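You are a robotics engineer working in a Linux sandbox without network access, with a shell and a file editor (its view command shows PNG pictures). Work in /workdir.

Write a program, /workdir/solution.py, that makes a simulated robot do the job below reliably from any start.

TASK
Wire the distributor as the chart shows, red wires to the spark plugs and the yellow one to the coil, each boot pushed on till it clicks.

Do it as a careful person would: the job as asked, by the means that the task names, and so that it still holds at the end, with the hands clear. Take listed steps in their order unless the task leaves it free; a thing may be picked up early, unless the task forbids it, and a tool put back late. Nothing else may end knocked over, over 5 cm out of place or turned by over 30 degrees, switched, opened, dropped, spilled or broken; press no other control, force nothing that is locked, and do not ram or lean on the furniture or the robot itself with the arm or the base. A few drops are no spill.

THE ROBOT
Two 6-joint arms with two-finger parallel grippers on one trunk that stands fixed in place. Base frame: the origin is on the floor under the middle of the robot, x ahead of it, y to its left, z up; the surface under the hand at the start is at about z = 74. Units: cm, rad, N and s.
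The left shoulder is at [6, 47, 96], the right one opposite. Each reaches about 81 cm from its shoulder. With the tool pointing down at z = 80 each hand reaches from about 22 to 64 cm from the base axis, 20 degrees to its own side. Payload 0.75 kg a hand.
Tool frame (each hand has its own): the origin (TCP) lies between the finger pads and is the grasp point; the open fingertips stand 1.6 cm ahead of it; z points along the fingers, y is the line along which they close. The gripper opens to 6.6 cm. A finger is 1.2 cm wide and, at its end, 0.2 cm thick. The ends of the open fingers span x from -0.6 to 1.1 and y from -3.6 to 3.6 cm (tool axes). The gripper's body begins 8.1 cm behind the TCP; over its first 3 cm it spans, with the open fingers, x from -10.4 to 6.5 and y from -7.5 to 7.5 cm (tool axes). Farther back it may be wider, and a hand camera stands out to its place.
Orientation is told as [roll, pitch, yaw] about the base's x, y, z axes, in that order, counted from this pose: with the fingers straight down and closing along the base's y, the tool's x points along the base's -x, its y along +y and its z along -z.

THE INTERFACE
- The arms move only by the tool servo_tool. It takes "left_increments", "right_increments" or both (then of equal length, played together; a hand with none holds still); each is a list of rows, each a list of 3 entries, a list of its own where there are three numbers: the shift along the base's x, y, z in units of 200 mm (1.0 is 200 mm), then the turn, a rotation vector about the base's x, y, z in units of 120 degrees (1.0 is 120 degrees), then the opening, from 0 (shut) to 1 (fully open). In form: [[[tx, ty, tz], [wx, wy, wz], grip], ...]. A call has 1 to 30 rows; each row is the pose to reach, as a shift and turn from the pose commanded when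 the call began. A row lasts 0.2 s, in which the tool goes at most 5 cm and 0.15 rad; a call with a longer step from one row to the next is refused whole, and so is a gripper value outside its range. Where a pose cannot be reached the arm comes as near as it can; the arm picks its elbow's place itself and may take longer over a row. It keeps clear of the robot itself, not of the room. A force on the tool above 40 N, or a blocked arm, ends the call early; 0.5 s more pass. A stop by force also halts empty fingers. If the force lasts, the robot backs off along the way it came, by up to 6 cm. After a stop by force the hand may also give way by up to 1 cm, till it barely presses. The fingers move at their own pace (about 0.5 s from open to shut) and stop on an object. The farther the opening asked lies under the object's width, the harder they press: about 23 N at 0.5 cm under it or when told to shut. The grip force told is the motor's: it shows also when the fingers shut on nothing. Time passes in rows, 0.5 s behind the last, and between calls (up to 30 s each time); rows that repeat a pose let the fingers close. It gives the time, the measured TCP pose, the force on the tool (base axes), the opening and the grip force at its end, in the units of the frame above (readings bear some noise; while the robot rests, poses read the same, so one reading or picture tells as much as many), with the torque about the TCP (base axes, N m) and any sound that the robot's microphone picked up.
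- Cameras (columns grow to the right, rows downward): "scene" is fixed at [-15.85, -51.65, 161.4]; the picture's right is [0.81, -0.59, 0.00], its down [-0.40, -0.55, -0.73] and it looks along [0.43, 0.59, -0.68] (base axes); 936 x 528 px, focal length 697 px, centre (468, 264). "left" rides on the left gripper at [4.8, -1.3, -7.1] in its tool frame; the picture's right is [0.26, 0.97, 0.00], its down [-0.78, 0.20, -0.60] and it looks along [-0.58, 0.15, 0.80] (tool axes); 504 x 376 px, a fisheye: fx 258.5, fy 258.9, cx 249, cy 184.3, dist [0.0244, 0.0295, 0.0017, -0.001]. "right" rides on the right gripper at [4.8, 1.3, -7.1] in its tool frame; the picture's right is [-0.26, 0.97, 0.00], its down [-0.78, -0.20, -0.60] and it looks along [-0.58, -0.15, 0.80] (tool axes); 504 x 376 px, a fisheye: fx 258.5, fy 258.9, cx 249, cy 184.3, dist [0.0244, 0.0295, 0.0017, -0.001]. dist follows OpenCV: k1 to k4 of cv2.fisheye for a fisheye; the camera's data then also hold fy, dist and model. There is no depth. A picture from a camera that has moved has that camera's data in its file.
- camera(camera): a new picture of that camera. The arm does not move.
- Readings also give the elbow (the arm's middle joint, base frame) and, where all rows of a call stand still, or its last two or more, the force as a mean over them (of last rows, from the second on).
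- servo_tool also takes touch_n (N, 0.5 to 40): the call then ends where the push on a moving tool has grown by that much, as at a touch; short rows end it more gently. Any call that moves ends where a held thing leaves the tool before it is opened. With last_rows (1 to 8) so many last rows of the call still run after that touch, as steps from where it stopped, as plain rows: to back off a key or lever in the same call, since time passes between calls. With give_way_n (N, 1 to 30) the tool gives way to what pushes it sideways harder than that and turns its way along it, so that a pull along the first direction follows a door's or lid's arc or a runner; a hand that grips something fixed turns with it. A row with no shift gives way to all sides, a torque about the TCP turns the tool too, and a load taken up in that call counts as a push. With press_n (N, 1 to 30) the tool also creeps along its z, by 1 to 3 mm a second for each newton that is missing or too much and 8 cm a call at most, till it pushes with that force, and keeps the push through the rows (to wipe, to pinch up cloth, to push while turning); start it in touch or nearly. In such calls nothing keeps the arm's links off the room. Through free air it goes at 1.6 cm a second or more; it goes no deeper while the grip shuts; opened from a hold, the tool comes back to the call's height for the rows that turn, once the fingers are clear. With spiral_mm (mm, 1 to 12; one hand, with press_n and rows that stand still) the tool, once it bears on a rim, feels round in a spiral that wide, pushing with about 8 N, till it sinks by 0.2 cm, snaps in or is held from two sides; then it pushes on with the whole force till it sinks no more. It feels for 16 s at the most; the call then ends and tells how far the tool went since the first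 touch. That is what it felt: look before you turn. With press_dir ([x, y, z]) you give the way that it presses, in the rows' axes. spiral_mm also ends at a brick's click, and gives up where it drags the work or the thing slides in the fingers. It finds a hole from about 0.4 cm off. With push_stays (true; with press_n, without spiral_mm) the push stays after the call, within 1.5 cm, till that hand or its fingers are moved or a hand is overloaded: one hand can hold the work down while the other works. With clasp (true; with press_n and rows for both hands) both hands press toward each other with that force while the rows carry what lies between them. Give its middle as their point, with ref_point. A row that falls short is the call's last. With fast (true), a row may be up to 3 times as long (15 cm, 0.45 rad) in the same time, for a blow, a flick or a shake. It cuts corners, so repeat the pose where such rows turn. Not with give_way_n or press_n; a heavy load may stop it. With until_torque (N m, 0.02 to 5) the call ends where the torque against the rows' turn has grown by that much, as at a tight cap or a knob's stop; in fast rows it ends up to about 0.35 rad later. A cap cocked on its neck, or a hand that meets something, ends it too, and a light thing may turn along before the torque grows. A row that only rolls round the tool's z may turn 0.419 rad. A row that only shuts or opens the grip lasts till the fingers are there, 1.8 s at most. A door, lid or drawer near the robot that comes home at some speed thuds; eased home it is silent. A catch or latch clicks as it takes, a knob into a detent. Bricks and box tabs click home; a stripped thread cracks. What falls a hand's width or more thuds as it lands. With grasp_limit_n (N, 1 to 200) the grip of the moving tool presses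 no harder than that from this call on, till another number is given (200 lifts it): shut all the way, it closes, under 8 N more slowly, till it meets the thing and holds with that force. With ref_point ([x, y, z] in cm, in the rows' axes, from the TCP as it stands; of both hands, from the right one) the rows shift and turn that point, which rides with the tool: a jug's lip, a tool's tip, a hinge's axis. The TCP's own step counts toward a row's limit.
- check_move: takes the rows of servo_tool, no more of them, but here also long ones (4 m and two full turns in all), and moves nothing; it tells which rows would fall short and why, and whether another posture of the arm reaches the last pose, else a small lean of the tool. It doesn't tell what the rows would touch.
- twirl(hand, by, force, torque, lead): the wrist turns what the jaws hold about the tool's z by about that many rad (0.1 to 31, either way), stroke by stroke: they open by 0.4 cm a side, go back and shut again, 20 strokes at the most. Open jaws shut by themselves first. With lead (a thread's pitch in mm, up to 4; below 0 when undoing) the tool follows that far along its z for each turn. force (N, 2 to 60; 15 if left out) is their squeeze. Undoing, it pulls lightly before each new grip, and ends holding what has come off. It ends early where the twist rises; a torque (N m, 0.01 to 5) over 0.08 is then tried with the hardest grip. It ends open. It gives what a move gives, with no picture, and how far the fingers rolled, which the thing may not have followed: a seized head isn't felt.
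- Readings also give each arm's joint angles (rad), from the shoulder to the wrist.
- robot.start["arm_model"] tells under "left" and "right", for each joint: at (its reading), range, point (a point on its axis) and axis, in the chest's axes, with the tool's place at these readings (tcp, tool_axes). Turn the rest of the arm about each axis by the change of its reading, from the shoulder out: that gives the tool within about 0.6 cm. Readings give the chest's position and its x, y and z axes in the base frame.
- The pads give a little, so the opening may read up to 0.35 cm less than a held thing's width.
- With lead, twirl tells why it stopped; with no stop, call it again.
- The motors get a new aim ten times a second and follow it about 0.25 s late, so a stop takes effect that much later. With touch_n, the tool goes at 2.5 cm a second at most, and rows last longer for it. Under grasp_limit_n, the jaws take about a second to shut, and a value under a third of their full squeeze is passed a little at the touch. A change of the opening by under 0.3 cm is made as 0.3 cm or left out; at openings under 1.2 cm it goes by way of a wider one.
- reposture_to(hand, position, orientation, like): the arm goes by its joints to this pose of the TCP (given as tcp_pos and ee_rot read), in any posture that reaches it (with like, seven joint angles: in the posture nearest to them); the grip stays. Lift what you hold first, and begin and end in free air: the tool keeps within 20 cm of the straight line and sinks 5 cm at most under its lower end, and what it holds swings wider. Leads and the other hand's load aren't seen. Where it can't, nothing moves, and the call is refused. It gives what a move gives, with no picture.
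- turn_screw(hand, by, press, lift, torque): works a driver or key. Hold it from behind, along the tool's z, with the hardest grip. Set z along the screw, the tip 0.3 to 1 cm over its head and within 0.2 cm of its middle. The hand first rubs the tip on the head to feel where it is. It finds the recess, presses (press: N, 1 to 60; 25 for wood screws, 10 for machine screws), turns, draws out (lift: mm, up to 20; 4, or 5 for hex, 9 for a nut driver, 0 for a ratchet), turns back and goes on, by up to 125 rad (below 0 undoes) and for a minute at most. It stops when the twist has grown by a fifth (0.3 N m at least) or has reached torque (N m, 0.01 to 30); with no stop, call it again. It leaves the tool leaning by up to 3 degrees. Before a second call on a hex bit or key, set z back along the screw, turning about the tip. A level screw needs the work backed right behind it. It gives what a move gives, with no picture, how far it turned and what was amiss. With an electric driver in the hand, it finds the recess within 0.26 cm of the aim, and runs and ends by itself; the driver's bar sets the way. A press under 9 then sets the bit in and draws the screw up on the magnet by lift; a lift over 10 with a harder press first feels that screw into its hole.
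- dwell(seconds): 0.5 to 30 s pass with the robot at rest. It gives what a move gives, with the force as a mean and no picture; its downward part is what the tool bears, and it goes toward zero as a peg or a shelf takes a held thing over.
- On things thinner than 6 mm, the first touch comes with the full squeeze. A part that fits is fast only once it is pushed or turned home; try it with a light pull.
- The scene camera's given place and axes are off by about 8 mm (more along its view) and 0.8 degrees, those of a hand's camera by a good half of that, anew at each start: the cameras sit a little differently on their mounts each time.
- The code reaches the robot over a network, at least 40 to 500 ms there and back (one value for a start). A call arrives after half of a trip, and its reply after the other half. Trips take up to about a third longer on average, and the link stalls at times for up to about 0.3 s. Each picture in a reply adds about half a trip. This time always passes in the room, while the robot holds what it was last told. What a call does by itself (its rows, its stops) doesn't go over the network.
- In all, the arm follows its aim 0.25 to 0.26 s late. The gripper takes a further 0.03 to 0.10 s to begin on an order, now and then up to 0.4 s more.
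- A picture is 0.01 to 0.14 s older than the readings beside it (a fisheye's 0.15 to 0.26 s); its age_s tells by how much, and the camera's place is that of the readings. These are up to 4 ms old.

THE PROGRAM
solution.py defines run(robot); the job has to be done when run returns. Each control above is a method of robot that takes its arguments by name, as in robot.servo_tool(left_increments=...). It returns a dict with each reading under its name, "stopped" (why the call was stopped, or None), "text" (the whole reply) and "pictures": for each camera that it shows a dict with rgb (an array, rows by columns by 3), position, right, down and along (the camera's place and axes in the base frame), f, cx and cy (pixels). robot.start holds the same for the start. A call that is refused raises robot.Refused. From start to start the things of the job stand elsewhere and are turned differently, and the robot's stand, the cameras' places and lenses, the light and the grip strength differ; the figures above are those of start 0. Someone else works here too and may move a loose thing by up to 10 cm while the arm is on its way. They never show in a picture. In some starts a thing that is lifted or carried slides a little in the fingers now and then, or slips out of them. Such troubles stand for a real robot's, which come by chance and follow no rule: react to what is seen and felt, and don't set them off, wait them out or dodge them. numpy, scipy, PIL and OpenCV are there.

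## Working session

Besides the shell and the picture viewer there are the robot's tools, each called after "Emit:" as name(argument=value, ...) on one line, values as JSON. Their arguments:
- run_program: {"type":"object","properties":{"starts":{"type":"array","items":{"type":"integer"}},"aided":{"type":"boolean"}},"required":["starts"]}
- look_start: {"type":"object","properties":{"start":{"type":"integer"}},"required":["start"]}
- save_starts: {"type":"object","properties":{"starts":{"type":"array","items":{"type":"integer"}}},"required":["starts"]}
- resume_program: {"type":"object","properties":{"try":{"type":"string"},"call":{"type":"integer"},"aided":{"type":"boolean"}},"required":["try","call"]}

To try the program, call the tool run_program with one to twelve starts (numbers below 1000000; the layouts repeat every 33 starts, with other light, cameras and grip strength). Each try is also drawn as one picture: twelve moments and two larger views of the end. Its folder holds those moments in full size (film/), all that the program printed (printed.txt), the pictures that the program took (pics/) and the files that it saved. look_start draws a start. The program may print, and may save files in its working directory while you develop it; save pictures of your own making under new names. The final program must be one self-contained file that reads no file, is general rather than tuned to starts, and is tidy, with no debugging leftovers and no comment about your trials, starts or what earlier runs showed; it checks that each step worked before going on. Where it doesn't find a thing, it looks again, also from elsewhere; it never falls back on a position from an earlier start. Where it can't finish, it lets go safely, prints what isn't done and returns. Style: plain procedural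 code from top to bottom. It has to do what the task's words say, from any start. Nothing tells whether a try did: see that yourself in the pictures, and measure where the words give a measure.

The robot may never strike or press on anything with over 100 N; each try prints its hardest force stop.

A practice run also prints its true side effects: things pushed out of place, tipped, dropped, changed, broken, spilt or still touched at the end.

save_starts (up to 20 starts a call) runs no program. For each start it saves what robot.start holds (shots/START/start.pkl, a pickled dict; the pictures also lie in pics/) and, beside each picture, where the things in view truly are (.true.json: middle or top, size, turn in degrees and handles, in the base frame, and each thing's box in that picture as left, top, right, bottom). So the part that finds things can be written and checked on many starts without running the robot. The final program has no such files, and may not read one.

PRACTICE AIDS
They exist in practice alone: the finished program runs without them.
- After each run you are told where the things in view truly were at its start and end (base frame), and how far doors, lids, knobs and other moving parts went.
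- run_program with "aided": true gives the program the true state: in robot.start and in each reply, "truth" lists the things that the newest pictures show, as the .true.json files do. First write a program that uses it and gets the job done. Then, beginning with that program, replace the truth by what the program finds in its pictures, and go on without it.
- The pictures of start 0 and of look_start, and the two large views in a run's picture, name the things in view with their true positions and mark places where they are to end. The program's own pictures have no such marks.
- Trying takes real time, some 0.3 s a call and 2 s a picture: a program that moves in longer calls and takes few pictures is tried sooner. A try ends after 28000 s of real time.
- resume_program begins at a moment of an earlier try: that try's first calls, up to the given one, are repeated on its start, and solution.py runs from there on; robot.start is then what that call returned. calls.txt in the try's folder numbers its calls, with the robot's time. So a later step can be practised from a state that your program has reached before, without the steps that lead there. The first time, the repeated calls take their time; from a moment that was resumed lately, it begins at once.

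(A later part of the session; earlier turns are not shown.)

```bash
cd /workdir; cat src/p3.py src/p4.py
```

```text
# ----------------------------------------------------------------- clearance

# Upright prisms: middle x and y, half sizes, rounding, height over the table.
FIXTURES = [(7.6, 0, 13.75, 17.9, 0, 1.95), (14.6, 0, 6.25, 16.6, 0, 7.85), (17.65, 0, 2.5, 15.7, 0.4, 11.9),
            (17.7, 8, 0, 0, 1.6, 12.65), (0, 0, 0, 0, 5, 10.05), (0, 6, 1.5, 0.8, 0.2, 6.8),
            (-0.5, -12.5, 0, 0, 2.75, 10.35), (40, 32, 13, 32, 0, 29), (0, 90, 90, 30, 0, 90)]
ROBOT_STAND = [(-20, 0, 38, 80, 0, 10), (6, 47, 0, 0, 10.5, 16), (6, -47, 0, 0, 10.5, 16)]
FULL_WIDTH = 6.6
HANG = 23  # how far from its post a wire's free boot hangs
HANGING = np.array([(3, 7.5), (8, 7), (13, 5), (18, 1), (HANG, -4)])  # that cable: how far out, how far up


def prism_distance(points, prisms):
    prisms = np.array(prisms, np.float32)
    x, y, z = np.moveaxis(points.astype(np.float32), -1, 0)[..., None]
    dx, dy = np.abs(x - prisms[:, 0]) - prisms[:, 2], np.abs(y - prisms[:, 1]) - prisms[:, 3]
    side = np.hypot(np.maximum(dx, 0), np.maximum(dy, 0)) + np.minimum(np.maximum(dx, dy), 0) - prisms[:, 4]
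    top = z - prisms[:, 5]
    return (np.hypot(np.maximum(side, 0), np.maximum(top, 0)) + np.minimum(np.maximum(side, top), 0)).min(-1)


def solids(job, without=None):
    """Prisms for the engine, the chart, the wall, the posts and the boots on them."""
    prisms = list(FIXTURES)
    for name, (x, y, z) in POSTS.items():
        if name in job["seated"] and name != without:
            prisms += [(x, y, 0, 0, 0.9, z + 3.3), (x, y, 0, 0, 0.45, z + 6)]
        elif name != without:
            prisms += [(x, y, 0, 0, 0.87, z), (x, y, 0, 0, 0.45, z + 2)]
    return prisms


def cables(job, without=None):
    """Prisms under the arches that the cables of the seated boots make."""
    columns = [(0, 0, 0, 0)]
    for _, *ends, _ in WIRES:
        on = [post for post in ends if post in job["seated"] and without not in ends]
        if len(on) == 2:
            a, b = np.array([POSTS[post] for post in on])
            turn = np.linspace(0.4, np.pi - 0.4, 8)[:, None]
            rise = BOOT_LENGTH + (14.6 - length(b - a) / 3) * np.sin(turn) ** 0.6
            columns += list(np.c_[a + (b - a) * np.sin(turn / 2) ** 2 + rise * UP, 0.5 + np.sin(turn) ** 2])
        elif on:
            out = level(job["seated"][on[0]])
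            columns += [(*(POSTS[on[0]] + far * out + rise * UP), 1) for far, rise in HANGING[:-1]]
    return [(x, y, 0, 0, radius, z) for x, y, z, radius in columns]


def dangling(boot):
    """Points of the cable that hangs from a boot in the air."""
    out = level(heading_of(boot[..., :3, 2] + 0.23 * boot[..., :3, 0]))[..., None, :]
    far, rise = HANGING.T[..., None]
    droop = 0.6 * far * np.arccos(np.clip(boot[..., 2, 2], -1, 1))[..., None, None]
    return boot[..., None, :3, 3] + far * out + (rise - droop) * UP


def hand_balls(hand, width, held=None):
    """Balls (x, y, z, radius) that cover the gripper and the boot that it holds."""
    balls = [(x, y, -9.8, 2.8) for x in (-1.7, 1.7) for y in (-6, -2, 2, 6)]
    balls += [(5.5, -1.5 * SIDE[hand], -8.1, 2.2), (-8.2, 0, -12.4, 4), (-3, 0, -14, 5), (0, 0, -20, 5.5)]
    for z in (1.4, 0.5, -0.8, -2.4, -4.2, -6.2):
        half, radius = np.interp(z, FINGER[:, 0], FINGER[:, 1]), np.interp(z, FINGER[:, 0], FINGER[:, 2]) / 2
        balls += [(0.2 + x * (half - radius), y * (width / 2 + radius), z, radius) for x in (-1, 1) for y in (-1, 1)]
    if held is not None:
        balls += [(*(held @ [0, 0, z, 1])[:3], 0.9) for z in (0.6, 2, 3.4)]
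    return np.array(balls)


def clearance(job, poses, balls, prisms):
    """The gap between the hand at each pose and the prisms, the table or the robot's stand."""
    to_engine, flat, gaps = invert(engine_pose(job["values"])), poses.reshape(-1, 4, 4), []
    for first in range(0, len(flat), 200):
        points = place(flat[first:first + 200], balls[:, :3])
        local = place(to_engine, points)
        gap = np.minimum(prism_distance(local, prisms), prism_distance(points - TABLE * UP, ROBOT_STAND))
        gaps.append((np.minimum(gap, local[..., 2]) - balls[:, 3]).min(-1))
    return np.concatenate(gaps).reshape(poses.shape[:-2])


# -------------------------------------------------------------------- motion

GAZE = 0.25


def tool_pose(job, hand, joints=None):
    """Where the tool truly is at these joint readings."""
    arm = job[hand]
    return forward(arm, (arm["joints"] if joints is None else joints) + joint_error(job["values"], hand))


def joints_for(job, hand, T):
    return inverse(job[hand], T) - joint_error(job["values"], hand)


def listen(job, reply):
    """Counts the pops of boots that come off."""
    job["pops"] += sum(line.count("pop") for line in reply["text"].splitlines() if line.startswith("heard"))
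    return reply


def command(job, hand, aims, grip=None):
    """Sends commanded joint angles as rows; returns the reply, with whether they were all played."""
    arm = job[hand]
    arm["grip"] = arm["grip"] if grip is None else grip
    origin, poses = forward(arm, arm["aim"]), forward(arm, np.array(aims))
    turns = Rotation.from_matrix(poses[:, :3, :3] @ origin[:3, :3].T).as_rotvec() / np.radians(120)
    steps = (poses[:, :3, 3] - origin[:3, 3]) / 20
    rows = [[step, turn, arm["grip"]] for step, turn in zip(steps.tolist(), turns.tolist())]
    reply = listen(job, job["robot"].servo_tool(**{hand + "_increments": rows}))
    R = Rotation.from_euler("xyz", reply[hand + "_ee_rot"]).as_matrix() * [-1, 1, -1]
    arm["joints"], arm["width"] = inverse(arm, pose(R, reply[hand + "_tcp_pos"])), reply[hand + "_width"]
    played = not reply["stopped"] and "out of reach" not in reply["text"]
    if played:
        arm["aim"] = aims[-1]
    elif "the commanded pose is now the measured one" in reply["text"]:
        arm["aim"] = arm["joints"]
    else:
        arm["aim"] = arm["joints"] - slack(arm, arm["joints"]).mean(0)
    note("  cmd", hand, len(rows), "t", reply["t"], "F", reply[hand + "_contact_force"], "w", arm["width"], reply["stopped"], "snap" * ("snap" in reply["text"]))  # dev
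    return dict(reply, played=played)


def follow(job, hand, knots, grip=None, pace=1.0):
    """Moves along straight lines in joint space, making up for friction; returns whether it came to the end."""
    arm = job[hand]
    knots = np.vstack([arm["joints"], knots])
    fine = np.linspace(0, len(knots) - 1, 20 * len(knots))
    path = np.transpose([np.interp(fine, np.arange(len(knots)), joint) for joint in knots.T])
    poses = forward(arm, path)
    steps = nudge_of(invert(poses[:-1]) @ poses[1:])
    rows = np.max([length(steps[:, :3]) / 0.1, length(steps[:, 3:]) / 3.2, length(np.diff(path, axis=0)) / 0.17], 0)
    rows = np.r_[0, np.cumsum(rows)] / pace
    ticks = np.arange(np.ceil(rows[-1] + min(3, 2.5 * np.sqrt(rows[-1])) + 0.01)) + 0.5
    done = np.r_[0, np.cumsum(np.minimum(np.minimum(ticks / 2, ticks[::-1] / 4), 1))]
    path = np.transpose([np.interp(done / done[-1] * rows[-1], rows, joint) for joint in path.T])
    aims, lag = [], arm["joints"] - arm["aim"]
    for before, joints in zip(path, path[1:]):
        lag = np.clip(lag - np.clip(25 * (joints - before), -0.02, 0.02), *slack(arm, joints))
        aims.append(joints - lag)
    aims += [aims[-1]] * (1 + (len(aims) > 6))
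    for first in range(0, len(aims), 30):
        if not command(job, hand, aims[first:first + 30], grip)["played"]:
            return False
    note("   miss", forward(arm, arm["joints"])[:3, 3] - forward(arm, knots[-1])[:3, 3], "mrad", np.round(1e3 * (arm["joints"] - knots[-1])), "moved", np.round(1e3 * (knots[-1] - knots[0])), "at", knots[-1])  # dev
    arm["aim"] = arm["aim"] + 0.5 * (arm["joints"] - knots[-1])
    return True


def slide(job, hand, goal, pace):
    """Moves the tool to a pose along a straight line."""
    here = tool_pose(job, hand)
    step = nudge_of(invert(here) @ goal)
    parts = np.linspace(0, 1, 2 + int(length(step[3:]) / 1.5))[1:, None]
    return follow(job, hand, joints_for(job, hand, here @ nudge(parts * step)), pace=pace)


def travel(job, hand, goal, held=None, anchor=None):
    """Takes the open hand, or the boot that it holds, to a pose by a clear way: straight, or up and over.

    The anchor is the post on which the held boot's wire already sits.
    """
    arm = job[hand]
    here, lifts = tool_pose(job, hand), grid([0, 5, 11, 18], [0, 4, 10, 18], [0, 1])
    ends = np.stack([shift(lifts[:, :1] * UP) @ here, shift(lifts[:, 1:2] * UP) @ goal], 1)
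    knots = joints_for(job, hand, ends)
    middle = tool_pose(job, hand, knots.mean(1))
    middle[:, :3, 3] = ends[:, :, :3, 3].mean(1) + 3 * UP
    middle = np.where(lifts[:, 2:] > 0, joints_for(job, hand, middle), knots.mean(1))
    knots = np.stack(np.broadcast_arrays(arm["joints"], knots[:, 0], middle, knots[:, 1], joints_for(job, hand, goal)), 1)
    parts = np.linspace(0, 1, 8)[1:, None]
    paths = (knots[:, :-1, None] + parts * np.diff(knots, axis=1)[:, :, None]).reshape(len(knots), -1, 6)
    poses, balls = tool_pose(job, hand, paths), hand_balls(hand, FULL_WIDTH if held is None else 2, held)
    cost = length(np.diff(poses[..., :3, 3], axis=1)).sum(1) + 8 * length(np.diff(knots, axis=1)).sum(1)
    cost += 300 * np.maximum(-joint_room(paths[:, 7:]).min(1), 0)
    apart = [length(place(poses, balls[:, :3]) - place(end, balls[:, :3])).min(-1) for end in (here, goal)]
    for prisms, margin, weight in ((solids(job), 4, 1), (cables(job, anchor), 6, 0.5)):
        first, last = clearance(job, np.stack([here, goal]), balls, prisms)
        wanted = np.minimum(margin, np.minimum(first + 0.4 * apart[0], last + 0.4 * apart[1]))
        lack = np.maximum(wanted - clearance(job, poses, balls, prisms), 0)
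        cost += weight * (20 * lack.max(1) + 3 * (lack ** 2).sum(1))
    if anchor in job["seated"]:
        tail = [0, 0, BOOT_LENGTH + 2, 1]
        taut = length(poses @ held @ tail - post_pose(job, anchor) @ tail).max(1)
        cost += 10 * np.maximum(taut - 20, 0) ** 1.5
    elif held is not None:
        points = place(invert(engine_pose(job["values"])), dangling(poses @ held))
        snag = np.maximum(3 - prism_distance(np.maximum(points, [-99, -99, 0.5]), solids(job) + cables(job)), 0).max(-1)
        cost += (snag[:, 1:] * length(np.diff(points[..., -1, :], axis=1))).sum(1)
    note("  route", lifts[cost.argmin()], "cost %.0f cable lack %.1f" % (cost.min(), lack[cost.argmin()].max()))  # dev
    return follow(job, hand, knots[cost.argmin(), 1:], *((1.0, 1.0) if held is None else (0.0, 0.7)))


def look(job, camera):
    """A new view, with the camera's pose as the calibration has it."""
    view = view_of(job, camera, listen(job, job["robot"].camera(camera=camera))["pictures"][camera])
    view["tracked"] = calibrate(job, view)
    view["pose"] = camera_pose(job, view, job["values"])
    record(job, view)  # dev
    return view


def gazing(job, hand, target, distance, heading, pitch, spin=0.0):
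    """Tool poses from which the camera sees a target ahead of the fingertips."""
    R = tool_axes(heading, pitch) @ about(2, np.asarray(spin)) @ about(1, np.asarray(GAZE))
    eye = target - np.asarray(distance)[..., None] * tool_axes(heading, pitch)[..., 2]
    return pose(R, eye - R @ job[hand]["mount"][:3, 3])


# --------------------------------------------------------------------- boots

BOOT_RADIUS = 0.9
TILTS = np.radians([0, 22, 40, 56])
YELLOW_PARTS = np.array([(0, 6.4, 5.1), (-0.5, -12.5, 7.0)])  # the vacuum unit and the coil's label


def stencil(tilt):
    """Points just inside (weight > 0) and outside the silhouette of a boot tilted toward the eye."""
    canvas = np.zeros((81, 201), np.uint8)
    for z in np.arange(0, BOOT_LENGTH + 1.2, 0.05):
        radius = 20 * np.interp(z, *np.transpose(BOOT_PROFILE), right=0.3)
        middle = (round(100 + 20 * (z - BOOT_LENGTH / 2) * np.cos(tilt)), 40)
        cv2.ellipse(canvas, middle, (round(radius * np.sin(tilt)), round(radius)), 0, 0, 360, 1, -1)
    depth = cv2.distanceTransform(canvas, cv2.DIST_L2, 5) - cv2.distanceTransform(1 - canvas, cv2.DIST_L2, 5)
    cells = grid(np.arange(2, 200, 7), np.arange(4, 80, 6))
    points, depth = (cells - [100, 40]) / 20, depth[cells[:, 1], cells[:, 0]] / 20
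    inner = depth > 0.12
    outer = (depth < -0.15) & (depth > -0.6) & (points[:, 0] < (BOOT_LENGTH / 2 + 0.8) * np.cos(tilt))
    return points[inner | outer], (inner / inner.sum() - outer / outer.sum())[inner | outer]


STENCILS = [stencil(tilt) for tilt in TILTS]


def coverage(view, colour):
    """1 where the picture has a wire's colour, 0 where it has not."""
    return np.clip((view[colour] - 0.42) / 0.45, 0, 1)


def best_stencil(view, cover, ray, distance):
    """The silhouette that suits a blob best: its score, middle, direction and tilt."""
    right = unit(np.cross([0, 1, 0], ray))
    turn, offset, scale = grid(np.arange(0, 2 * np.pi, 0.2), [0, 0.45, 0.9, 1.35], [0.87, 1, 1.13]).T[..., None]
    along = np.cos(turn) * right + np.sin(turn) * np.cross(ray, right)
    axes = np.stack([along, np.cross(ray, along)], 1)
    best = (-1,)
    for tilt, (points, weights) in zip(TILTS, STENCILS):
        middles = scale * distance * ray + offset * np.cos(tilt) * along
        pixels = project(view, middles[:, None] + points @ axes)
        scores = np.where(inside(view, pixels), sample(cover, pixels), 0.5) @ weights
        if scores.max() > best[0]:
            best = scores.max(), middles[scores.argmax()], along[scores.argmax()], tilt
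    return best


def fit_boot(view, colour, guess, turn=0.25, spread=0.5):
    """Fits a boot to its edges, from a pose in the camera's frame; returns a sighting or None.

    A sighting has the boot's middle and axis as its state, and their covariance.
    """
    def slopes(T):
        return np.block([[np.cross(np.eye(3), middle_of(T) - T[:3, 3]).T @ T[:3, :3], T[:3, :3]],
                         [np.cross(np.eye(3), T[:3, 2]).T @ T[:3, :3], np.zeros((3, 3))]])

    distance, ray = length(middle_of(guess)), unit(middle_of(guess))
    pixel, deep = distance / view["f"], guess[:3, :3].T @ ray
    about_middle = np.eye(6)
    about_middle[3, 1], about_middle[4, 0] = -BOOT_LENGTH / 2, BOOT_LENGTH / 2
    prior = np.diag([turn, turn, 0.001, spread, spread, spread]) ** 2
    prior[3:, 3:] += np.outer(deep, deep) * (0.1 * spread * distance) ** 2
    reaches = [r for r in (14, 10, 7, 5) if r < spread / pixel] + [4, 3, 2, 2]
    change, doubt, met, sought = align(BOOT, [view], [guess], about_middle @ prior @ about_middle.T, reaches, colour)
    if met[0] < max(10, 0.4 * sought[0]):
        return None
    T, ray = view["pose"] @ guess @ nudge(change), view["pose"][:3, :3] @ ray
    doubt = slopes(T) @ doubt @ slopes(T).T + np.diag([0.1, 0.1, 0.1, 0.03, 0.03, 0.03]) ** 2
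    doubt += np.kron(np.diag([0.35 * pixel * distance, 0.1 + pixel]) ** 2, np.outer(ray, ray))
    return {"state": np.r_[middle_of(T), T[:3, 2]], "doubt": doubt, "fit": met[0] / sought[0],
            "view": view, "colour": colour}


def sightings(job, view, colour):
    """For each blob that looks like a boot, what it may be: tilted toward the eye or away."""
    cover = coverage(view, colour)
    depth = cv2.distanceTransform(np.uint8(cover > 0.6), cv2.DIST_L2, 5)
    depth[view["fingers"] > 0] = 0
    eye, found = view["pose"][:3, 3], []
    for _ in range(60):
        radius, pixel = depth.max(), np.array(np.unravel_index(depth.argmax(), depth.shape)[::-1])
        if radius < 4:
            break
        cv2.circle(depth, pixel.tolist(), int(2 * radius), 0, -1)
        rays = sight(view, pixel + radius * np.array([[0, 0], [1, 0], [0, 1]]))
        distance, way = BOOT_RADIUS / length(rays[1:] - rays[0]).mean(), view["pose"][:3, :3] @ rays[0]
        if (eye + 0.75 * distance * way)[2] < TABLE or not 6 < distance < 48:
            continue
        parts = place(engine_pose(job["values"]), YELLOW_PARTS) - eye
        if colour == "yellow" and length(np.cross(parts, way)).min() < 3.2:
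            continue
        score, middle, along, tilt = best_stencil(view, cover, rays[0], distance)
        if score < 0.68:
            continue
        axes = [np.cos(t) * along + np.sin(t) * rays[0] for t in (tilt + 0.1, -tilt - 0.1)]
        fits = [s for s in (fit_boot(view, colour, boot_pose(middle, axis)) for axis in axes) if s]
        fits = [dict(s, score=score) for s in fits if possible(job, s)]
        if fits and all(length(unit(fits[0]["state"][:3] - eye) - unit(other[0]["state"][:3] - eye)) * distance > 1
                        for other in found):
            found.append(sorted(fits, key=lambda s: -s["fit"]))
    return found


def possible(job, boot):
    """Whether a boot could be there: over the table and outside the engine."""
    middle, give = boot["state"][:3], 2.5 * np.sqrt(np.trace(boot["doubt"][:3, :3]))
    local = place(invert(engine_pose(job["values"])), middle[None])
    return middle[2] > TABLE + 0.9 - give and prism_distance(local, FIXTURES)[0] > 0.7 - min(give, 1)


def corrected(boot, rows, values, noise):
    """A sighting with a measurement of some rows of its state added, and that one's surprise."""
    miss, weight = values - boot["state"][rows], np.linalg.inv(boot["doubt"][np.ix_(rows, rows)] + noise)
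    gain = boot["doubt"][:, rows] @ weight
    doubt = boot["doubt"] - gain @ boot["doubt"][rows]
    return dict(boot, state=boot["state"] + gain @ miss, doubt=doubt), miss @ weight @ miss


def merged(new, old):
    noise = old["doubt"] + np.diag([0.25, 0.25, 0.25, 0.05, 0.05, 0.05]) ** 2
    return corrected(new, list(range(6)), old["state"], noise)


def laid_down(boot):
    """The sighting as a boot that lies on the table, and how surprising that is."""
    return corrected(boot, [2, 5], np.array([TABLE + BOOT_RADIUS, 0]), np.diag([0.3, 0.04]) ** 2)


def trace_cable(boot, reach):
    """Points of the cable that leaves a lying boot, as far as it can be followed."""
    view = boot["view"]
    cover, to_camera = np.clip(view[boot["colour"]], 0, 1), invert(view["pose"])
    point, heading = boot["state"][:3] + 2.3 * boot["state"][3:], heading_of(boot["state"][3:])
    points, bends = [point], np.linspace(-0.45, 0.45, 13)
    for step in range(reach):
        point = np.r_[point[:2], TABLE + max(0.35, 0.8 - 0.1 * step)]
        ahead = point + level(heading + bends)[:, None] * np.linspace(0.4, 2.4, 6)[:, None]
        scores = sample(cover, project(view, place(to_camera, ahead))).mean(1) - 0.3 * bends ** 2
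        if scores.max() < 0.25:
            break
        heading += bends[scores.argmax()]
        point = point + level(heading)
        points.append(point)
    return np.array(points)
```

```bash
cd /workdir; cat src/p5.py src/p6.py
```

```text
# ------------------------------------------------------------------ planning

SPINS = np.radians(np.arange(0, 360, 10))
READY_WIDTH, HOLD_WIDTH, RELEASE_WIDTH = 3.4, 1.6, 2.9
GRIP_SPOT = 1.45  # from the boot's mouth
SQUEEZES = [(0, 0), (0, -0.45), (0, 0.45), (-0.24, 0), (0.24, 0), (-0.47, 0), (0.47, 0)]  # skew and offset
STANDOFF = 6.0
GOOD_ENOUGH, OUT_OF_QUESTION = 13, 45


def backed(T, distance):
    return T @ shift([0, 0, -distance])


def strain(joints):
    """The cost of working near a joint's limit, or with the elbow or wrist nearly straight."""
    return (150 * np.maximum(0.1 - joint_room(joints), 0) + 6 * np.maximum(0.85 - joints[..., 2], 0)
            + 6 * np.maximum(0.45 - joints[..., 4], 0))


def seat_costs(job, hand, held, step):
    """The cost of seating held boots, and the joint angles, for each spin about the post."""
    post = step["post"]
    tools = post_pose(job, post) @ pose(about(2, SPINS), 0 * UP) @ invert(held)[..., None, :, :]
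    joints, balls = joints_for(job, hand, shift(4 * UP) @ tools), hand_balls(hand, RELEASE_WIDTH)
    gap = clearance(job, np.stack([tools, backed(tools, 2)]), balls, solids(job, post)).min(0)
    gap = np.minimum(gap, clearance(job, tools, hand_balls(hand, HOLD_WIDTH)[12:], solids(job, post)))
    cost = strain(joints) + strain(joints_for(job, hand, tools))
    cost += 4 * np.maximum(0.4 - clearance(job, tools, balls, cables(job, post)), 0) ** 2
    return cost + 3 * np.maximum(1.2 - gap, 0) ** 2 + 60 * np.maximum(0.25 - gap, 0), joints


def twist_costs(job, hand, step, start, end):
    """The cost of carrying a second end between joint angles: it should neither twist its cable nor cross it."""
    path = start[..., None, :] + np.linspace(0, 1, 6)[:, None] * (end - start)[..., None, :]
    across = np.unwrap(heading_of(forward(job[hand], path)[..., :3, 1])) - job["values"][3]
    hangs = job["seated"][step["other"]]
    swing = wrap(heading_of(np.subtract(POSTS[step["post"]], POSTS[step["other"]])) - hangs)
    turn, first = across[..., -1] - across[..., 0], wrap(across[..., 0] + np.pi / 2 - hangs)
    off_rear = np.maximum(np.abs(first), np.abs(first + turn - swing))
    return ((turn - 2 * swing) / 1.2) ** 2 + 10 * np.maximum(off_rear - 2.1, 0)


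def resting_pose(boot):
    return boot_pose(*np.split((laid_down(boot)[0] if boot["lies"] else boot)["state"], 2), boot["bow"])


def misgivings(job, boot, step):
    """The cost of taking a boot for a step; it is high if it may be none, or belong to another wire."""
    middle, axis = np.split(boot["state"], 2)
    cost = 40 * max(0.8 - boot["fit"], 0) + 15 * sum(length(middle - point) < 3 for point in job["shunned"])
    if step["other"] not in job["seated"]:
        half_done = any(colour == step["colour"] and (tower in job["seated"]) != (end in job["seated"])
                        for colour, tower, end, _ in WIRES)
        return cost + 0.1 * abs(middle[1] - job["values"][1]) + 100 * (half_done and not boot["lies"])
    reach = middle_of(post_pose(job, step["other"])) - middle
    cost += 10 * max(length(reach) - 29 - 1.5 * np.sqrt(boot["doubt"][2, 2]), 0) + 100 * boot["lies"]
    return cost + 3 * max(TABLE + 5 - middle[2], 0) + 6 * (1 - unit(reach[:2]) @ unit(axis[:2]))


def hold(slant, depth, skew, aside):
    """A boot between the fingers: at a slant to them, near their tips, out of square and off centre."""
    spot = np.stack(np.broadcast_arrays(0.2, aside, depth), -1)
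    return pose(about(1, slant + np.pi) @ about(0, skew), spot) @ shift(-GRIP_SPOT * UP)


def plan_grasp(job, hand, boot, step):
    """The best grasp from which a boot can be seated: its cost, and the pose in the hand before and after."""
    slant, depth = grid(np.radians([40, 47, 55, 63]), [0.3, 0.7, 1.02]).T[..., None]
    skew, aside = np.transpose(SQUEEZES if boot["lies"] else SQUEEZES[:1])
    spins = pose(about(2, SPINS), 0 * UP)
    before, after = (hold(slant, depth, k * skew, k * aside)[:, :, None] @ spins for k in (1, 0))
    tools = resting_pose(boot) @ invert(before)
    sunk = shift(boot["lies"] * (job["values"][2] + BOOT_RADIUS - middle_of(resting_pose(boot))[2]) * UP)
    joints = joints_for(job, hand, backed(tools, STANDOFF))
    cost = strain(joints) + strain(joints_for(job, hand, tools)) + 0.1 * length(joints - job[hand]["joints"])
    cost += (depth + 3 * np.abs(slant - 0.85) + 6 * np.abs(skew) + 8 * np.abs(aside))[..., None]
    seating, there = seat_costs(job, hand, after[:, 0, 0], step)
    start, end = joints[..., None, :], there[:, None, None]
    if step["other"] in job["seated"]:
        cable = twist_costs(job, hand, step, start, end)
    else:
        cable = step["hang"][np.add.outer(*2 * [range(len(SPINS))]) % len(SPINS)]
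    cost += (seating[:, None, None] + cable + 0.3 * length(end - start)).min(-1)
    for failed in job["failed"]:
        alike = np.einsum("...ij,ij", tools[..., :3, :3], failed[:3, :3]) > 2.85
        cost += (length(tools[..., :3, 3] - failed[:3, 3]) < 2.5) * (2 + 6 * alike)
    fair = cost <= max(OUT_OF_QUESTION, cost.min())
    tools, cost = tools[fair], cost[fair]
    gap = clearance(job, sunk @ np.stack([tools, backed(tools, 3)]), hand_balls(hand, READY_WIDTH), solids(job)).min(0)
    cost += 2 * np.maximum(0.8 - gap, 0) + 80 * np.maximum(0.1 - gap, 0)
    cost += 4 * np.maximum(1 - clearance(job, tools, hand_balls(hand, FULL_WIDTH)[:12], solids(job)), 0)
    if boot["lies"]:
        tips = place(invert(boot["view"]["pose"]) @ tools, grid([-0.5, 0.2, 0.9], [-2.1, -1.6, 1.6, 2.1], [1.4]))
        pixels = project(boot["view"], tips)
        cost += 12 * sum(sample(coverage(boot["view"], colour), pixels).mean(-1) for colour in ("red", "yellow"))
    best = cost.argmin()
    k = np.argwhere(fair)[best]; note("  plan", hand, boot["state"], "cost %.1f slant %.0f depth %.1f skew %.0f aside %.1f roll %d gap %.2f" % (cost[best], np.degrees(slant[k[0], 0]), depth[k[0], 0], np.degrees(skew[k[1]]), aside[k[1]], k[2] * 10, gap[best]))  # dev
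    return cost[best], before[fair][best], after[fair][best]


def hands_for(point):
    return [hand for hand in HANDS if SIDE[hand] * point[1] > -20]


def hang_costs(job, step):
    """For each spin of a first end, the cost of what follows: the wire should hang clear, and be easy to finish."""
    post, other, costs = step["post"], step["other"], []
    across = heading_of(np.subtract(POSTS[other], POSTS[post]))
    for spin in SPINS[::2]:
        cable = dangling(post_pose(job, post) @ pose(about(2, spin), 0 * UP))
        local = place(invert(engine_pose(job["values"])), cable)
        gaps = np.minimum(prism_distance(local, solids(job, post) + cables(job)),
                          prism_distance(cable - TABLE * UP, ROBOT_STAND))
        cost = 3 * np.maximum([1, 2, 2, 2, 4] - gaps, 0).sum() + wrap(across - spin) ** 2
        if cost < 25:
            boot = {"state": np.r_[cable[-1], 0.87 * UP - 0.5 * level(spin)], "lies": False, "bow": -UP}
            supposed = dict(job, seated={**job["seated"], post: spin}, failed=[])
            second = dict(step, post=other, other=post)
            cost += min(plan_grasp(supposed, hand, boot, second)[0] for hand in hands_for(cable[-1]))
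        costs.append(min(cost, 25))
    weights = np.exp(-0.5 * (wrap(SPINS[:, None] - SPINS[::2]) / 0.22) ** 2)
    return weights @ costs / weights.sum(1)


# ------------------------------------------------------------------- actions

def rest_pose(hand):
    return pose(tool_axes(0, 0.2), [33, 47 * SIDE[hand], 108])


def park(job, hand):
    if length(tool_pose(job, hand)[:3, 3] - rest_pose(hand)[:3, 3]) > 5:
        travel(job, hand, rest_pose(hand))


def make_room(job, hand):
    park(job, "left" if hand == "right" else "right")


def look_at(job, hand, target, distance, heading, pitch):
    """Looks at a place from as near to the given direction as the arm allows."""
    turn, lean, farther = grid(np.arange(-1.5, 1.6, 0.25), np.arange(0, 1.2, 0.15), [-4, 0, 5, 10]).T
    tools = gazing(job, hand, target, distance + farther, heading + turn, lean)
    cost = strain(joints_for(job, hand, tools)) + 2 * np.abs(turn) + 3 * np.abs(lean - pitch) + 0.2 * np.abs(farther)
    cost += 5 * np.maximum(4 - clearance(job, tools, hand_balls(hand, FULL_WIDTH), solids(job) + cables(job)), 0)
    make_room(job, hand)
    if cost.min() < OUT_OF_QUESTION:
        travel(job, hand, tools[cost.argmin()])
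    return look(job, hand)


def set_grip(job, hand, width):
    command(job, hand, [job[hand]["aim"]] * 2, width / FULL_WIDTH)


def holding(job, hand):
    return job[hand]["grip"] == 0 and 1.25 < job[hand]["width"] < 2.1


def let_go(job, hand):
    set_grip(job, hand, RELEASE_WIDTH)
    slide(job, hand, backed(tool_pose(job, hand), STANDOFF), 0.6)


def free_boots(job, view, colour):
    """The boots in a view that are on no post, each as the list of what it may be."""
    eye = view["pose"][:3, 3]
    taken = np.array([middle_of(post_pose(job, post)) for post in job["seated"]]).reshape(-1, 3) - eye

    def free(boot):
        offset = boot["state"][:3] - eye
        in_line = length(np.cross(taken, unit(offset))) < 1.6
        as_far = np.abs(np.log(length(taken) / length(offset))) < (0.25 if boot["fit"] > 0.85 else 0.55)
        return not np.any(in_line & as_far)

    return [fits for fits in sightings(job, view, colour) if fits[0]["fit"] > 0.62 and free(fits[0])]


def settled(fits, hanging):
    """Settles on what a blob is: whether it lies or hangs, and the side to which its cable will fall."""
    flat = min(fits, key=lambda s: laid_down(s)[1])
    lying, surprise = laid_down(flat)
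    if surprise > 12 or (hanging and flat["state"][2] > TABLE + 3):
        return dict(max(fits, key=lambda s: s["fit"] + 0.3 * s["state"][5]), lies=False, bow=-UP)
    aside = np.cross(UP, lying["state"][3:])
    side = np.sign((trace_cable(lying, 12)[-1] - lying["state"][:3]) @ aside)
    return dict(flat, lies=True, bow=side * aside - 0.32 * UP)


def see_again(job, hand, boot):
    """Looks at a boot anew; returns it (or None), and whether it is where it was."""
    blobs = free_boots(job, look(job, hand), boot["colour"])
    matches = [merged(s, boot) for fits in blobs for s in fits]
    if matches and min(surprise for _, surprise in matches) < 25:
        again, surprise = min(matches, key=lambda match: match[1] - 20 * match[0]["fit"])
        note("  again", again["state"], "surprise %.1f fit %.2f lying %.1f" % (surprise, again["fit"], laid_down(again)[1]), true_near(again["state"][:3]))  # dev
        if boot["lies"] == (laid_down(again)[1] < 12):
            return dict(again, bow=boot["bow"], lies=boot["lies"]), True
        return settled([again], False), False
    near = [fits for fits in blobs if length(fits[0]["state"][:3] - boot["state"][:3]) < 3.5]
    note("  moved?", [(s["state"], round(x)) for s, x in matches], true_near(boot["state"][:3]))  # dev
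    if not near:
        return None, False
    again = settled(near[0], not boot["lies"])
    same = again["lies"] == boot["lies"] and again["state"][3:] @ boot["state"][3:] > 0.9
    return dict(again, bow=boot["bow"]) if same else again, False


def boot_in_hand(job, hand, colour, held, known=True):
    """Measures how the boot sits between the fingers; returns that pose and how well it fits.

    A known pose is given up only for one that suits the picture clearly better.
    """
    view = look(job, hand)
    to_camera = invert(camera_mount(job, hand, job["values"]))
    best = fit_boot(view, colour, to_camera @ held, 0.015, 0.04) if known else None
    grip, to_beat = shift((held @ [0, 0, GRIP_SPOT, 1])[:3]), max(best["fit"] + 0.2, 0.7) if best else 0
    note("  still", best and round(best["fit"], 2))  # dev
    for pivot, slip in ((0, 0), (0.35, 0), (-0.35, 0), (0, 0.9), (0, -0.9), (0.7, 0), (-0.7, 0)):
        if best and best["fit"] > 0.78:
            break
        guess = grip @ nudge([0, pivot, 0, 0, 0, 0]) @ invert(grip) @ held @ shift(slip * UP)
        boot = fit_boot(view, colour, to_camera @ guess, 0.15, 0.4)
        if boot and boot["fit"] > to_beat:
            best, to_beat = boot, boot["fit"] + 0.05
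    if best is None:
        note("  held: not seen")  # dev
        return held, 0
    tool = view["pose"] @ to_camera
    held = invert(tool) @ boot_pose(best["state"][:3], best["state"][3:], (tool @ held)[:3, 0])
    note("  held mouth", held[:3, 3], "axis", held[:3, 2], "fit %.2f w %.2f" % (best["fit"], job[hand]["width"]), "world", best["state"], true_near(best["state"][:3]))  # dev
    return held, best["fit"]


def grip_boot(job, hand, colour, held):
    """Shuts the fingers; returns the boot's pose in them if they hold its thick part, else None."""
    set_grip(job, hand, 0)
    if not holding(job, hand):
        return None
    held, fit = boot_in_hand(job, hand, colour, held, known=False)
    along = (0.2 - held[0, 3]) / held[0, 2]
    return held if fit > 0 and 0.5 < along < 2.7 and (held @ [0, 0, along, 1])[2] < 1.5 else None


def note_hang(job, boot, step):
    """Notes the direction in which a second end truly hangs from its post."""
    if step["other"] in job["seated"]:
        job["seated"][step["other"]] = heading_of(invert(post_pose(job, step["other"])) @ [*boot["state"][:3], 1])


def pick(job, hand, boot, step):
    """Homes in on a boot and grips it; returns its pose in the hand, or None."""
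    make_room(job, hand)
    spot, steady, closer = boot["state"][:3], False, 0
    for turn in range(10):
        if not steady or turn == 1:
            if closer:
                slide(job, hand, backed(tool_pose(job, hand), STANDOFF), 0.6)
            note_hang(job, boot, step)
            cost, before, after = plan_grasp(job, hand, boot, step)
            closer = 0
        goal = resting_pose(boot) @ invert(before)
        off = nudge_of(invert(tool_pose(job, hand)) @ goal)
        note("  off", off)  # dev
        if cost > OUT_OF_QUESTION:
            break
        if closer and length(off[:3]) < 0.15 and length(off[3:] / [0.35, 0.3, 0.15]) < 0.7 + 0.3 * closer:
            held = grip_boot(job, hand, boot["colour"], after)
            if held is not None:
                return held
            break
        if turn and length(off[:3]) < 0.35 and length(off[3:5]) < 2.5 and off[5] < STANDOFF + 3:
            if not closer:
                set_grip(job, hand, READY_WIDTH)
            closer += 1
            arrived = slide(job, hand, goal, 0.5)
        else:
            closer, arrived = 0, travel(job, hand, backed(goal, STANDOFF))
        again, steady = see_again(job, hand, boot)
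        if not closer and (again is None or misgivings(job, again, step) > 50):
            job["shunned"].append(spot)
            break
        if not arrived:
            break
        boot, steady = again or boot, steady or again is None
    job["failed"].append(goal)
    if closer:
        let_go(job, hand)
    return None


def push_home(job, hand):
    """Pushes straight down in steps of some newtons, and eases off; returns whether it clicked."""
    arm = job[hand]
    here = tool_pose(job, hand)[:3, 3]  # dev
    step = -3 * levers(arm, arm["joints"], 0) / STIFFNESS
    for _ in range(10):
        reply = command(job, hand, [arm["aim"] + step])
        clicked = "snap" in reply["text"] or "click" in reply["text"]
        note("   push", tool_pose(job, hand)[:3, 3] - here, reply[hand + "_contact_force"], true_near(here))  # dev
        if clicked or not reply["played"] or reply[hand + "_contact_force"][2] > 31:
            break
    command(job, hand, np.linspace(arm["aim"], arm["joints"] - slack(arm, arm["joints"]).mean(0), 5)[1:])
    return clicked


def stand_upright(job, hand, held, step, spin):
    """Raises a first end beside the engine, where its cable can swing freely to its own side."""
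    spots = grid([0, 6], SIDE[hand] * np.array([22, 28, 16]), [16, 12]) + np.multiply(POSTS[step["post"]], [1, 0, 1])
    tools = engine_pose(job["values"]) @ pose(about(2, spin), spots) @ invert(held)
    cost = strain(joints_for(job, hand, tools)) + 0.1 * np.arange(len(spots))
    if travel(job, hand, tools[cost.argmin()], held):
        listen(job, job["robot"].dwell(seconds=2))


def seat(job, hand, held, step):
    """Carries a held boot to its post and pushes it on; returns whether it clicked."""
    post, anchored, origin = step["post"], step["other"] in job["seated"], job[hand]["joints"]
    planned, spin, pushes, height, bias = None, None, 0, np.inf, np.zeros(3)

    def over(height):
        return post_pose(job, post) @ pose(about(2, spin), bias + height * UP) @ invert(held)

    def on_post(held):
        return shift(-bias) @ invert(post_pose(job, post)) @ tool_pose(job, hand) @ held

    for _ in range(24):
        if planned is None or (height > 2.1 and length(nudge_of(invert(planned) @ held) * [3, 3, 0, 1, 1, 1]) > 0.7):
            cost, joints = seat_costs(job, hand, held, step)
            cost += twist_costs(job, hand, step, origin, joints) if anchored else step["hang"]
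            cost += 0.3 * length(joints - job[hand]["joints"])
            note("  seat", post, "spin %.0f cost %.1f" % (np.degrees(SPINS[cost.argmin()]), cost.min()), joints[cost.argmin()], "cable %.1f" % (twist_costs(job, hand, step, origin, joints) if anchored else step["hang"])[cost.argmin()])  # dev
            if cost.min() > OUT_OF_QUESTION:
                return False
            if spin is None and not anchored:
                stand_upright(job, hand, held, step, SPINS[cost.argmin()])
                look(job, "scene")  # dev
            spin, planned, height = SPINS[cost.argmin()], held, 4.2
            if holding(job, hand) and not travel(job, hand, over(height), held, step["other"]):
                if length(tool_pose(job, hand)[:3, 3] - over(height)[:3, 3]) > 3:
                    return False
        if not holding(job, hand) or job["pops"]:
            return False
        seen, fit = boot_in_hand(job, hand, step["colour"], held)
        if fit > 0.5:
            held = seen
        boot = on_post(held)
        aside, height, lean = length(boot[:2, 3]), boot[2, 3], length(boot[:2, 2])
        note("  over", boot[:3, 3], "lean", boot[:2, 2])  # dev
        if aside > 4:
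            planned = None
            continue
        if height < 1.7 and aside < 0.25 and lean < 0.25:
            slide(job, hand, over(0.4), 0.3)
            if push_home(job, hand):
                job["seated"][post] = spin
                boot_in_hand(job, hand, step["colour"], held)  # dev
                return True
            pushes += 1
            seen, fit = boot_in_hand(job, hand, step["colour"], held)
            mouth = on_post(seen)[:3, 3]
            if fit > 0.6 and mouth[2] < 1.1 and length(mouth[:2]) < 0.5:
                bias = bias + 0.7 * mouth * [1, 1, 0]
            note("  stuck", mouth, "bias", bias)  # dev
            goal = shift(3.2 * UP) @ tool_pose(job, hand)
        elif height < 2.0:
            goal = shift((2.6 - height) * UP) @ tool_pose(job, hand)
        elif aside > 0.7 or lean > 0.17:
            goal = over(3.4)
        else:
            goal = over(1.2 if height < 3 and aside < 0.2 else 2.5)
        height += goal[2, 3] - tool_pose(job, hand)[2, 3]
        slide(job, hand, goal, 0.4)
        if pushes == 3:
            break
    return False
```

```bash
cd /workdir; cat src/p7.py dev/hooks.py st.sh n.sh rs.sh; cat /tmp/ed1.py; nproc
```

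```text
# ----------------------------------------------------------------------- job

MOST_TRIES = 12
CALIBRATION_VIEWS = np.radians([(-15, 52, -30), (-90, 58, 90), (-45, 45, 120), (-90, 45, -60), (-120, 45, 120)])


def on_engine(job, x, y, z):
    return (engine_pose(job["values"]) @ [x, y, z, 1])[:3]


def find_engine(job):
    """Looks with the scene camera, then with the hands from high up, till the engine is found."""
    for camera, y in (("scene", 0), ("left", 12), ("right", 0), ("left", 0), ("right", 12)):
        if camera in HANDS:
            lookout = gazing(job, camera, np.array([42, y, 80]), 38, -0.5 * SIDE[camera], 0.3)
            follow(job, camera, inverse(job[camera], lookout))
        view = view_of(job, camera, job["robot"].camera(camera=camera)["pictures"][camera])
        search_engine(job, view)
        found = calibrate(job, view)
        note("engine", camera, found, job["values"][:4]); record(job, dict(view, pose=camera_pose(job, view, job["values"])))  # dev
        if camera in HANDS:
            follow(job, camera, inverse(job[camera], rest_pose(camera)))
        if found:
            return True
    return False


def calibrate_arm(job, hand):
    make_room(job, hand)
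    for angles in CALIBRATION_VIEWS * [SIDE[hand], 1, SIDE[hand]]:
        T = gazing(job, hand, on_engine(job, 5, 0, 8), 26, *angles)
        gap = clearance(job, T, hand_balls(hand, FULL_WIDTH), solids(job))
        if joint_room(joints_for(job, hand, T)) > 0 and gap > 2.5:
            travel(job, hand, T)
            look(job, hand)


def lookouts(job, step):
    """Places to look for a boot, the likeliest first, each with a heading and a pitch for the camera."""
    places = []
    if step["other"] in job["seated"]:
        for turn in job["seated"][step["other"]] + np.array([0, 0.9, -0.9, 1.8, -1.8, 2.7, -2.7]):
            x, y, _ = POSTS[step["other"]] + HANG * level(turn)
            places.append((on_engine(job, x, y, 6), turn + np.pi, 0.55))
    else:
        for y in SIDE[step["side"]] * np.array([27, 41, -27, -41]):
            places.append((on_engine(job, 4, y, 0), -np.sign(y) * np.pi / 2, 0.15))
    places[:0] = [(np.r_[point[:2], TABLE + 5], 0, 0.15) for point in job["lost"]]
    return places + [(on_engine(job, x, 0, 6), 0, 0.15) for x in (-8, 8, 24)]


def choose_boot(job, steps):
    """Looks round for the boot to take next; returns the hand, the boot and the step for it, or None."""
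    best, lowest = None, OUT_OF_QUESTION
    for tried, (target, heading, pitch) in enumerate(lookouts(job, steps[0])):
        looker = "left" if target[1] > 3 else "right"
        for fits in free_boots(job, look_at(job, looker, target, 32, heading, pitch), steps[0]["colour"]):
            boot, supposed = settled(fits, steps[0]["other"] in job["seated"]), dict(job, seated=dict(job["seated"]))
            doubt = misgivings(job, boot, steps[0])
            note("  option", boot["state"], "doubt %.1f" % doubt, "fit %.2f" % boot["fit"], "bow", boot["bow"], true_near(boot["state"][:3]))  # dev
            note_hang(supposed, boot, steps[0])
            for hand, step in product(hands_for(boot["state"]), steps):
                if doubt < lowest:
                    cost = doubt + plan_grasp(supposed, hand, boot, step)[0] + 2 * (hand != looker)
                    if cost < lowest:
                        best, lowest = (hand, boot, step), cost
        if lowest < GOOD_ENOUGH + 8 * tried:
            break
    return best


def fit_end(job, steps):
    """One attempt to find, pick and seat a boot; returns whether a boot was found."""
    note("=== step", [step["post"] for step in steps], "call", CALLS[0])  # dev
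    choice = choose_boot(job, steps)
    if choice is None:
        return False
    hand, boot, step = choice
    held = pick(job, hand, boot, step)
    if held is not None:
        origin = tool_pose(job, hand)
        seated = seat(job, hand, held, step)
        if not seated and holding(job, hand):
            job["failed"].append(origin)
            travel(job, hand, shift(0.6 * UP) @ origin, held, step["other"])
        job["lost"] = [] if holding(job, hand) else [tool_pose(job, hand)[:3, 3]]
        let_go(job, hand)
        note("=== result", step["post"], seated, "lost" * len(job["lost"]))  # dev
        look(job, "scene")  # dev
    return True


def boot_shows(job, view, post, colour):
    """The share of a seated boot's silhouette that has its colour, or None if it is out of sight."""
    eye = invert(post_pose(job, post)) @ view["pose"]
    points = grid([-0.55, 0, 0.55], [0.6, 1.2, 1.8, 2.4]) @ [unit(np.cross(UP, eye[:3, 3])), UP]
    pixels, offsets = project(view, place(invert(eye), points)), points - eye[:3, 3]
    own, other = (sample(coverage(view, c), pixels) for c in (colour, "yellow" if colour == "red" else "red"))
    clear = cast(ENGINE, eye[:3, 3] + POSTS[post], unit(offsets))[0] > length(offsets) - 1
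    clear &= inside(view, pixels, 8) & ((other < 0.8) | (own > 0.8))
    return np.mean(own[clear] > (0.8 if colour == "red" else 0.4)) if view["tracked"] and clear.sum() > 5 else None


def check_boots(job):
    """Looks at the engine from both sides, and forgets the boots that are off their posts."""
    views = [look_at(job, hand, on_engine(job, 5, 0, 13), 26, -0.8 * SIDE[hand], 0.75) for hand in HANDS]
    shares = {}
    for colour, *ends, _ in WIRES:
        for post in set(ends) & set(job["seated"]):
            seen = [boot_shows(job, view, post, colour) for view in views]
            shares[post] = min([share for share in seen if share is not None], default=0.85)
    note("=== check", job["pops"], {k: round(float(v), 2) for k, v in shares.items()})  # dev
    for rank, post in enumerate(sorted(shares, key=shares.get)):
        if shares[post] < (0.9 if rank < job["pops"] else 0.2):
            del job["seated"][post]
    job["pops"] = 0


def ends_on(job, wire):
    return sum(post in job["seated"] for post in wire[1:3])


def next_steps(job, wire):
    """The ways to go on with a wire: its second end, or either end first."""
    colour, tower, end, side = wire
    steps = [{"colour": colour, "post": post, "other": other, "side": side}
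             for post, other in ((tower, end), (end, tower)) if post not in job["seated"]]
    return steps if len(steps) == 1 else [dict(step, hang=hang_costs(job, step)) for step in steps]


def wire_up(job):
    """Fits one end after the other, always finishing a wire before beginning the next."""
    tries, stage = dict.fromkeys(WIRES, 0), None
    while True:
        wires = [wire for wire in WIRES if ends_on(job, wire) < 2 and tries[wire] < MOST_TRIES]
        if not wires:
            return
        wire = max(wires, key=lambda wire: ends_on(job, wire))
        if stage != (wire, set(job["seated"])):
            stage, steps = (wire, set(job["seated"])), next_steps(job, wire)
            job["failed"], job["shunned"], job["lost"] = [], [], []
        found = fit_end(job, steps)
        tries[wire] += 1 if found else 3
        if job["pops"] or len(job["seated"]) == len(POSTS) or (not found and ends_on(job, wire)):
            check_boots(job)


def run(robot):
    job = new_job(robot)
    try:
        for hand in HANDS:
            follow(job, hand, inverse(job[hand], rest_pose(hand)), 1.0)
        if find_engine(job):
            for hand in HANDS:
                calibrate_arm(job, hand)
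            wire_up(job)
            for hand in HANDS:
                park(job, hand)
        else:
            print("The engine was not found.")
    except robot.Refused as refusal:
        print("A move was refused:", refusal)
        for hand in HANDS:
            set_grip(job, hand, FULL_WIDTH)
    for post in POSTS:
        if post not in job["seated"]:
            print("Not done: no boot on the", post)
import pickle,time
np.set_printoptions(precision=2,suppress=True,linewidth=190)
LOG=[]; TRUTH=[None]
NOTES=open('notes.txt','w',buffering=1)
def note(*a): print(*a,file=NOTES)
def record(job,view):
    LOG.append({k:x for k,x in view.items() if k not in('smooth','look','red','yellow','rgb','fingers')}|{'png':cv2.imencode('.png',view['rgb'])[1],'truth':TRUTH[0],'values':job['values'].copy(),'doubt':job['doubt'].astype(np.float32),'seated':dict(job['seated']),'width':{h:job[h]['width'] for h in HANDS},'call':CALLS[0],'aim':{h:job[h]['aim'] for h in HANDS},'mount':{h:job[h]['mount'] for h in HANDS},'shoulder':{h:job[h]['shoulder'] for h in HANDS}})
CALLS=[0]
class Spy:
    def __init__(s,rb): s.rb=rb; s.start=rb.start; s.Refused=rb.Refused; TRUTH[0]=rb.start.get('truth')
    def __getattr__(s,n):
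        def f(**k):
            r=getattr(s.rb,n)(**k); CALLS[0]+=1
            if 'truth' in r: TRUTH[0]=r['truth']
            if r.get('stopped') or 'heard' in r.get('text','') or 'reach' in r.get('text',''): note('   TEXT',CALLS[0],' | '.join(l for l in r['text'].splitlines() if not l.startswith(('left_','right_','chest','t:'))))
            return r
        return f
def wrapped(fn):
    def run(robot):
        t=time.process_time()
        try: fn(Spy(robot))
        finally:
            pickle.dump(LOG,open('log.pkl','wb')); note('cpu',time.process_time()-t,'calls',CALLS[0])
    return run
if 'run' in globals(): run=wrapped(run)
def true_near(p):
    T=TRUTH[0]
    if not T: return ''
    B=[t for t in (T['things'] if isinstance(T,dict) else T) if 'boot' in t['name'] and 'booster' not in t['name']]
    if not B: return ''
    t=min(B,key=lambda t:length(np.array(t['centre'])-p)); return 'TRUE %s y%d t%d'%(t['centre'],t['yaw'],t['tilt'])
#!/bin/bash
# st.sh RUN : one line a start: steps tried and their results
for d in $(ls -d runs/$1_start* | sort -t t -k3 -n); do
python - "$d" <<'PY'
import sys,re
d=sys.argv[1]; out=[]; L=open(d+'/notes.txt').read().splitlines()
sh=lambda p:p.replace('centre tower','C').replace('tower ','T').replace('plug ','P').replace('coil','K')
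steps=[i for i,l in enumerate(L) if l.startswith('=== step')]+[len(L)]
for a,b in zip(steps,steps[1:]):
    T='\n'.join(L[a:b]); m=re.search(r'=== result (.*) (True|False) ?(lost)?',T)
    s=sh(m[1])+('' if m[2]=='True' else '!'+(m[3] or '')) if m else '('+sh(re.search(r"'(.*?)'",L[a])[1])+('?' if '  off' not in T else '-')+')'
    x=''.join(c*T.count(k) for c,k in (('F','force on the tool passed'),('p','heard: pop'),('s','  stuck'),('t','thud'),('R','out of reach')))
    n=T.count('  over ')
    if x or n>5 or not m or m[2]!='True': s+='[%s%s@%d]'%(x,n if n>5 else '',a+1)
    out.append(s)
print(d.split('start')[1],' '.join(out),'|',L[-1].split()[-1])
PY
done
#!/bin/bash
# n.sh run from to [more excluded]
sed -n "$2,$3p" runs/$1/notes.txt | grep -Ev "miss|track|cmd.*None $|trace|route|  off |doubt [0-9][0-9][0-9]|plan.*cost [0-9][0-9][0-9]|  still|TEXT.*snap${4:+|$4}" | sed 's/  */ /g; s/\[ /[/g; s/ \]/]/g; s/[a-z]* joints allow[^|]*|//; s/stops so far[^|]*|//; s/ (the readings.*//; s/bow \[[^]]*\]//; s/ aside 0.0//; s/ skew 0//; s/array//g' | uniq | cut -c1-${W:-170}
#!/bin/bash
# rs.sh run call code [extra files]
python -c "import json,sys; json.dump([sys.argv[1],int(sys.argv[2]),sys.argv[3]],open('/workdir/resume.json','w'))" "$1" "$2" "$3"
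shift 3; python build.py dev dev/resume.py "$@"
import re
def sub(f,a,b,n=1):
    s=open(f).read(); assert s.count(a)>=1,(f,a); assert n!=1 or s.count(a)==1,(f,a,s.count(a)); open(f,'w').write(s.replace(a,b))
def between(f,a,b,new):
    s=open(f).read(); i=s.index(a); j=s.index(b,i) if b else len(s); open(f,'w').write(s[:i]+new+s[j:])
2
```

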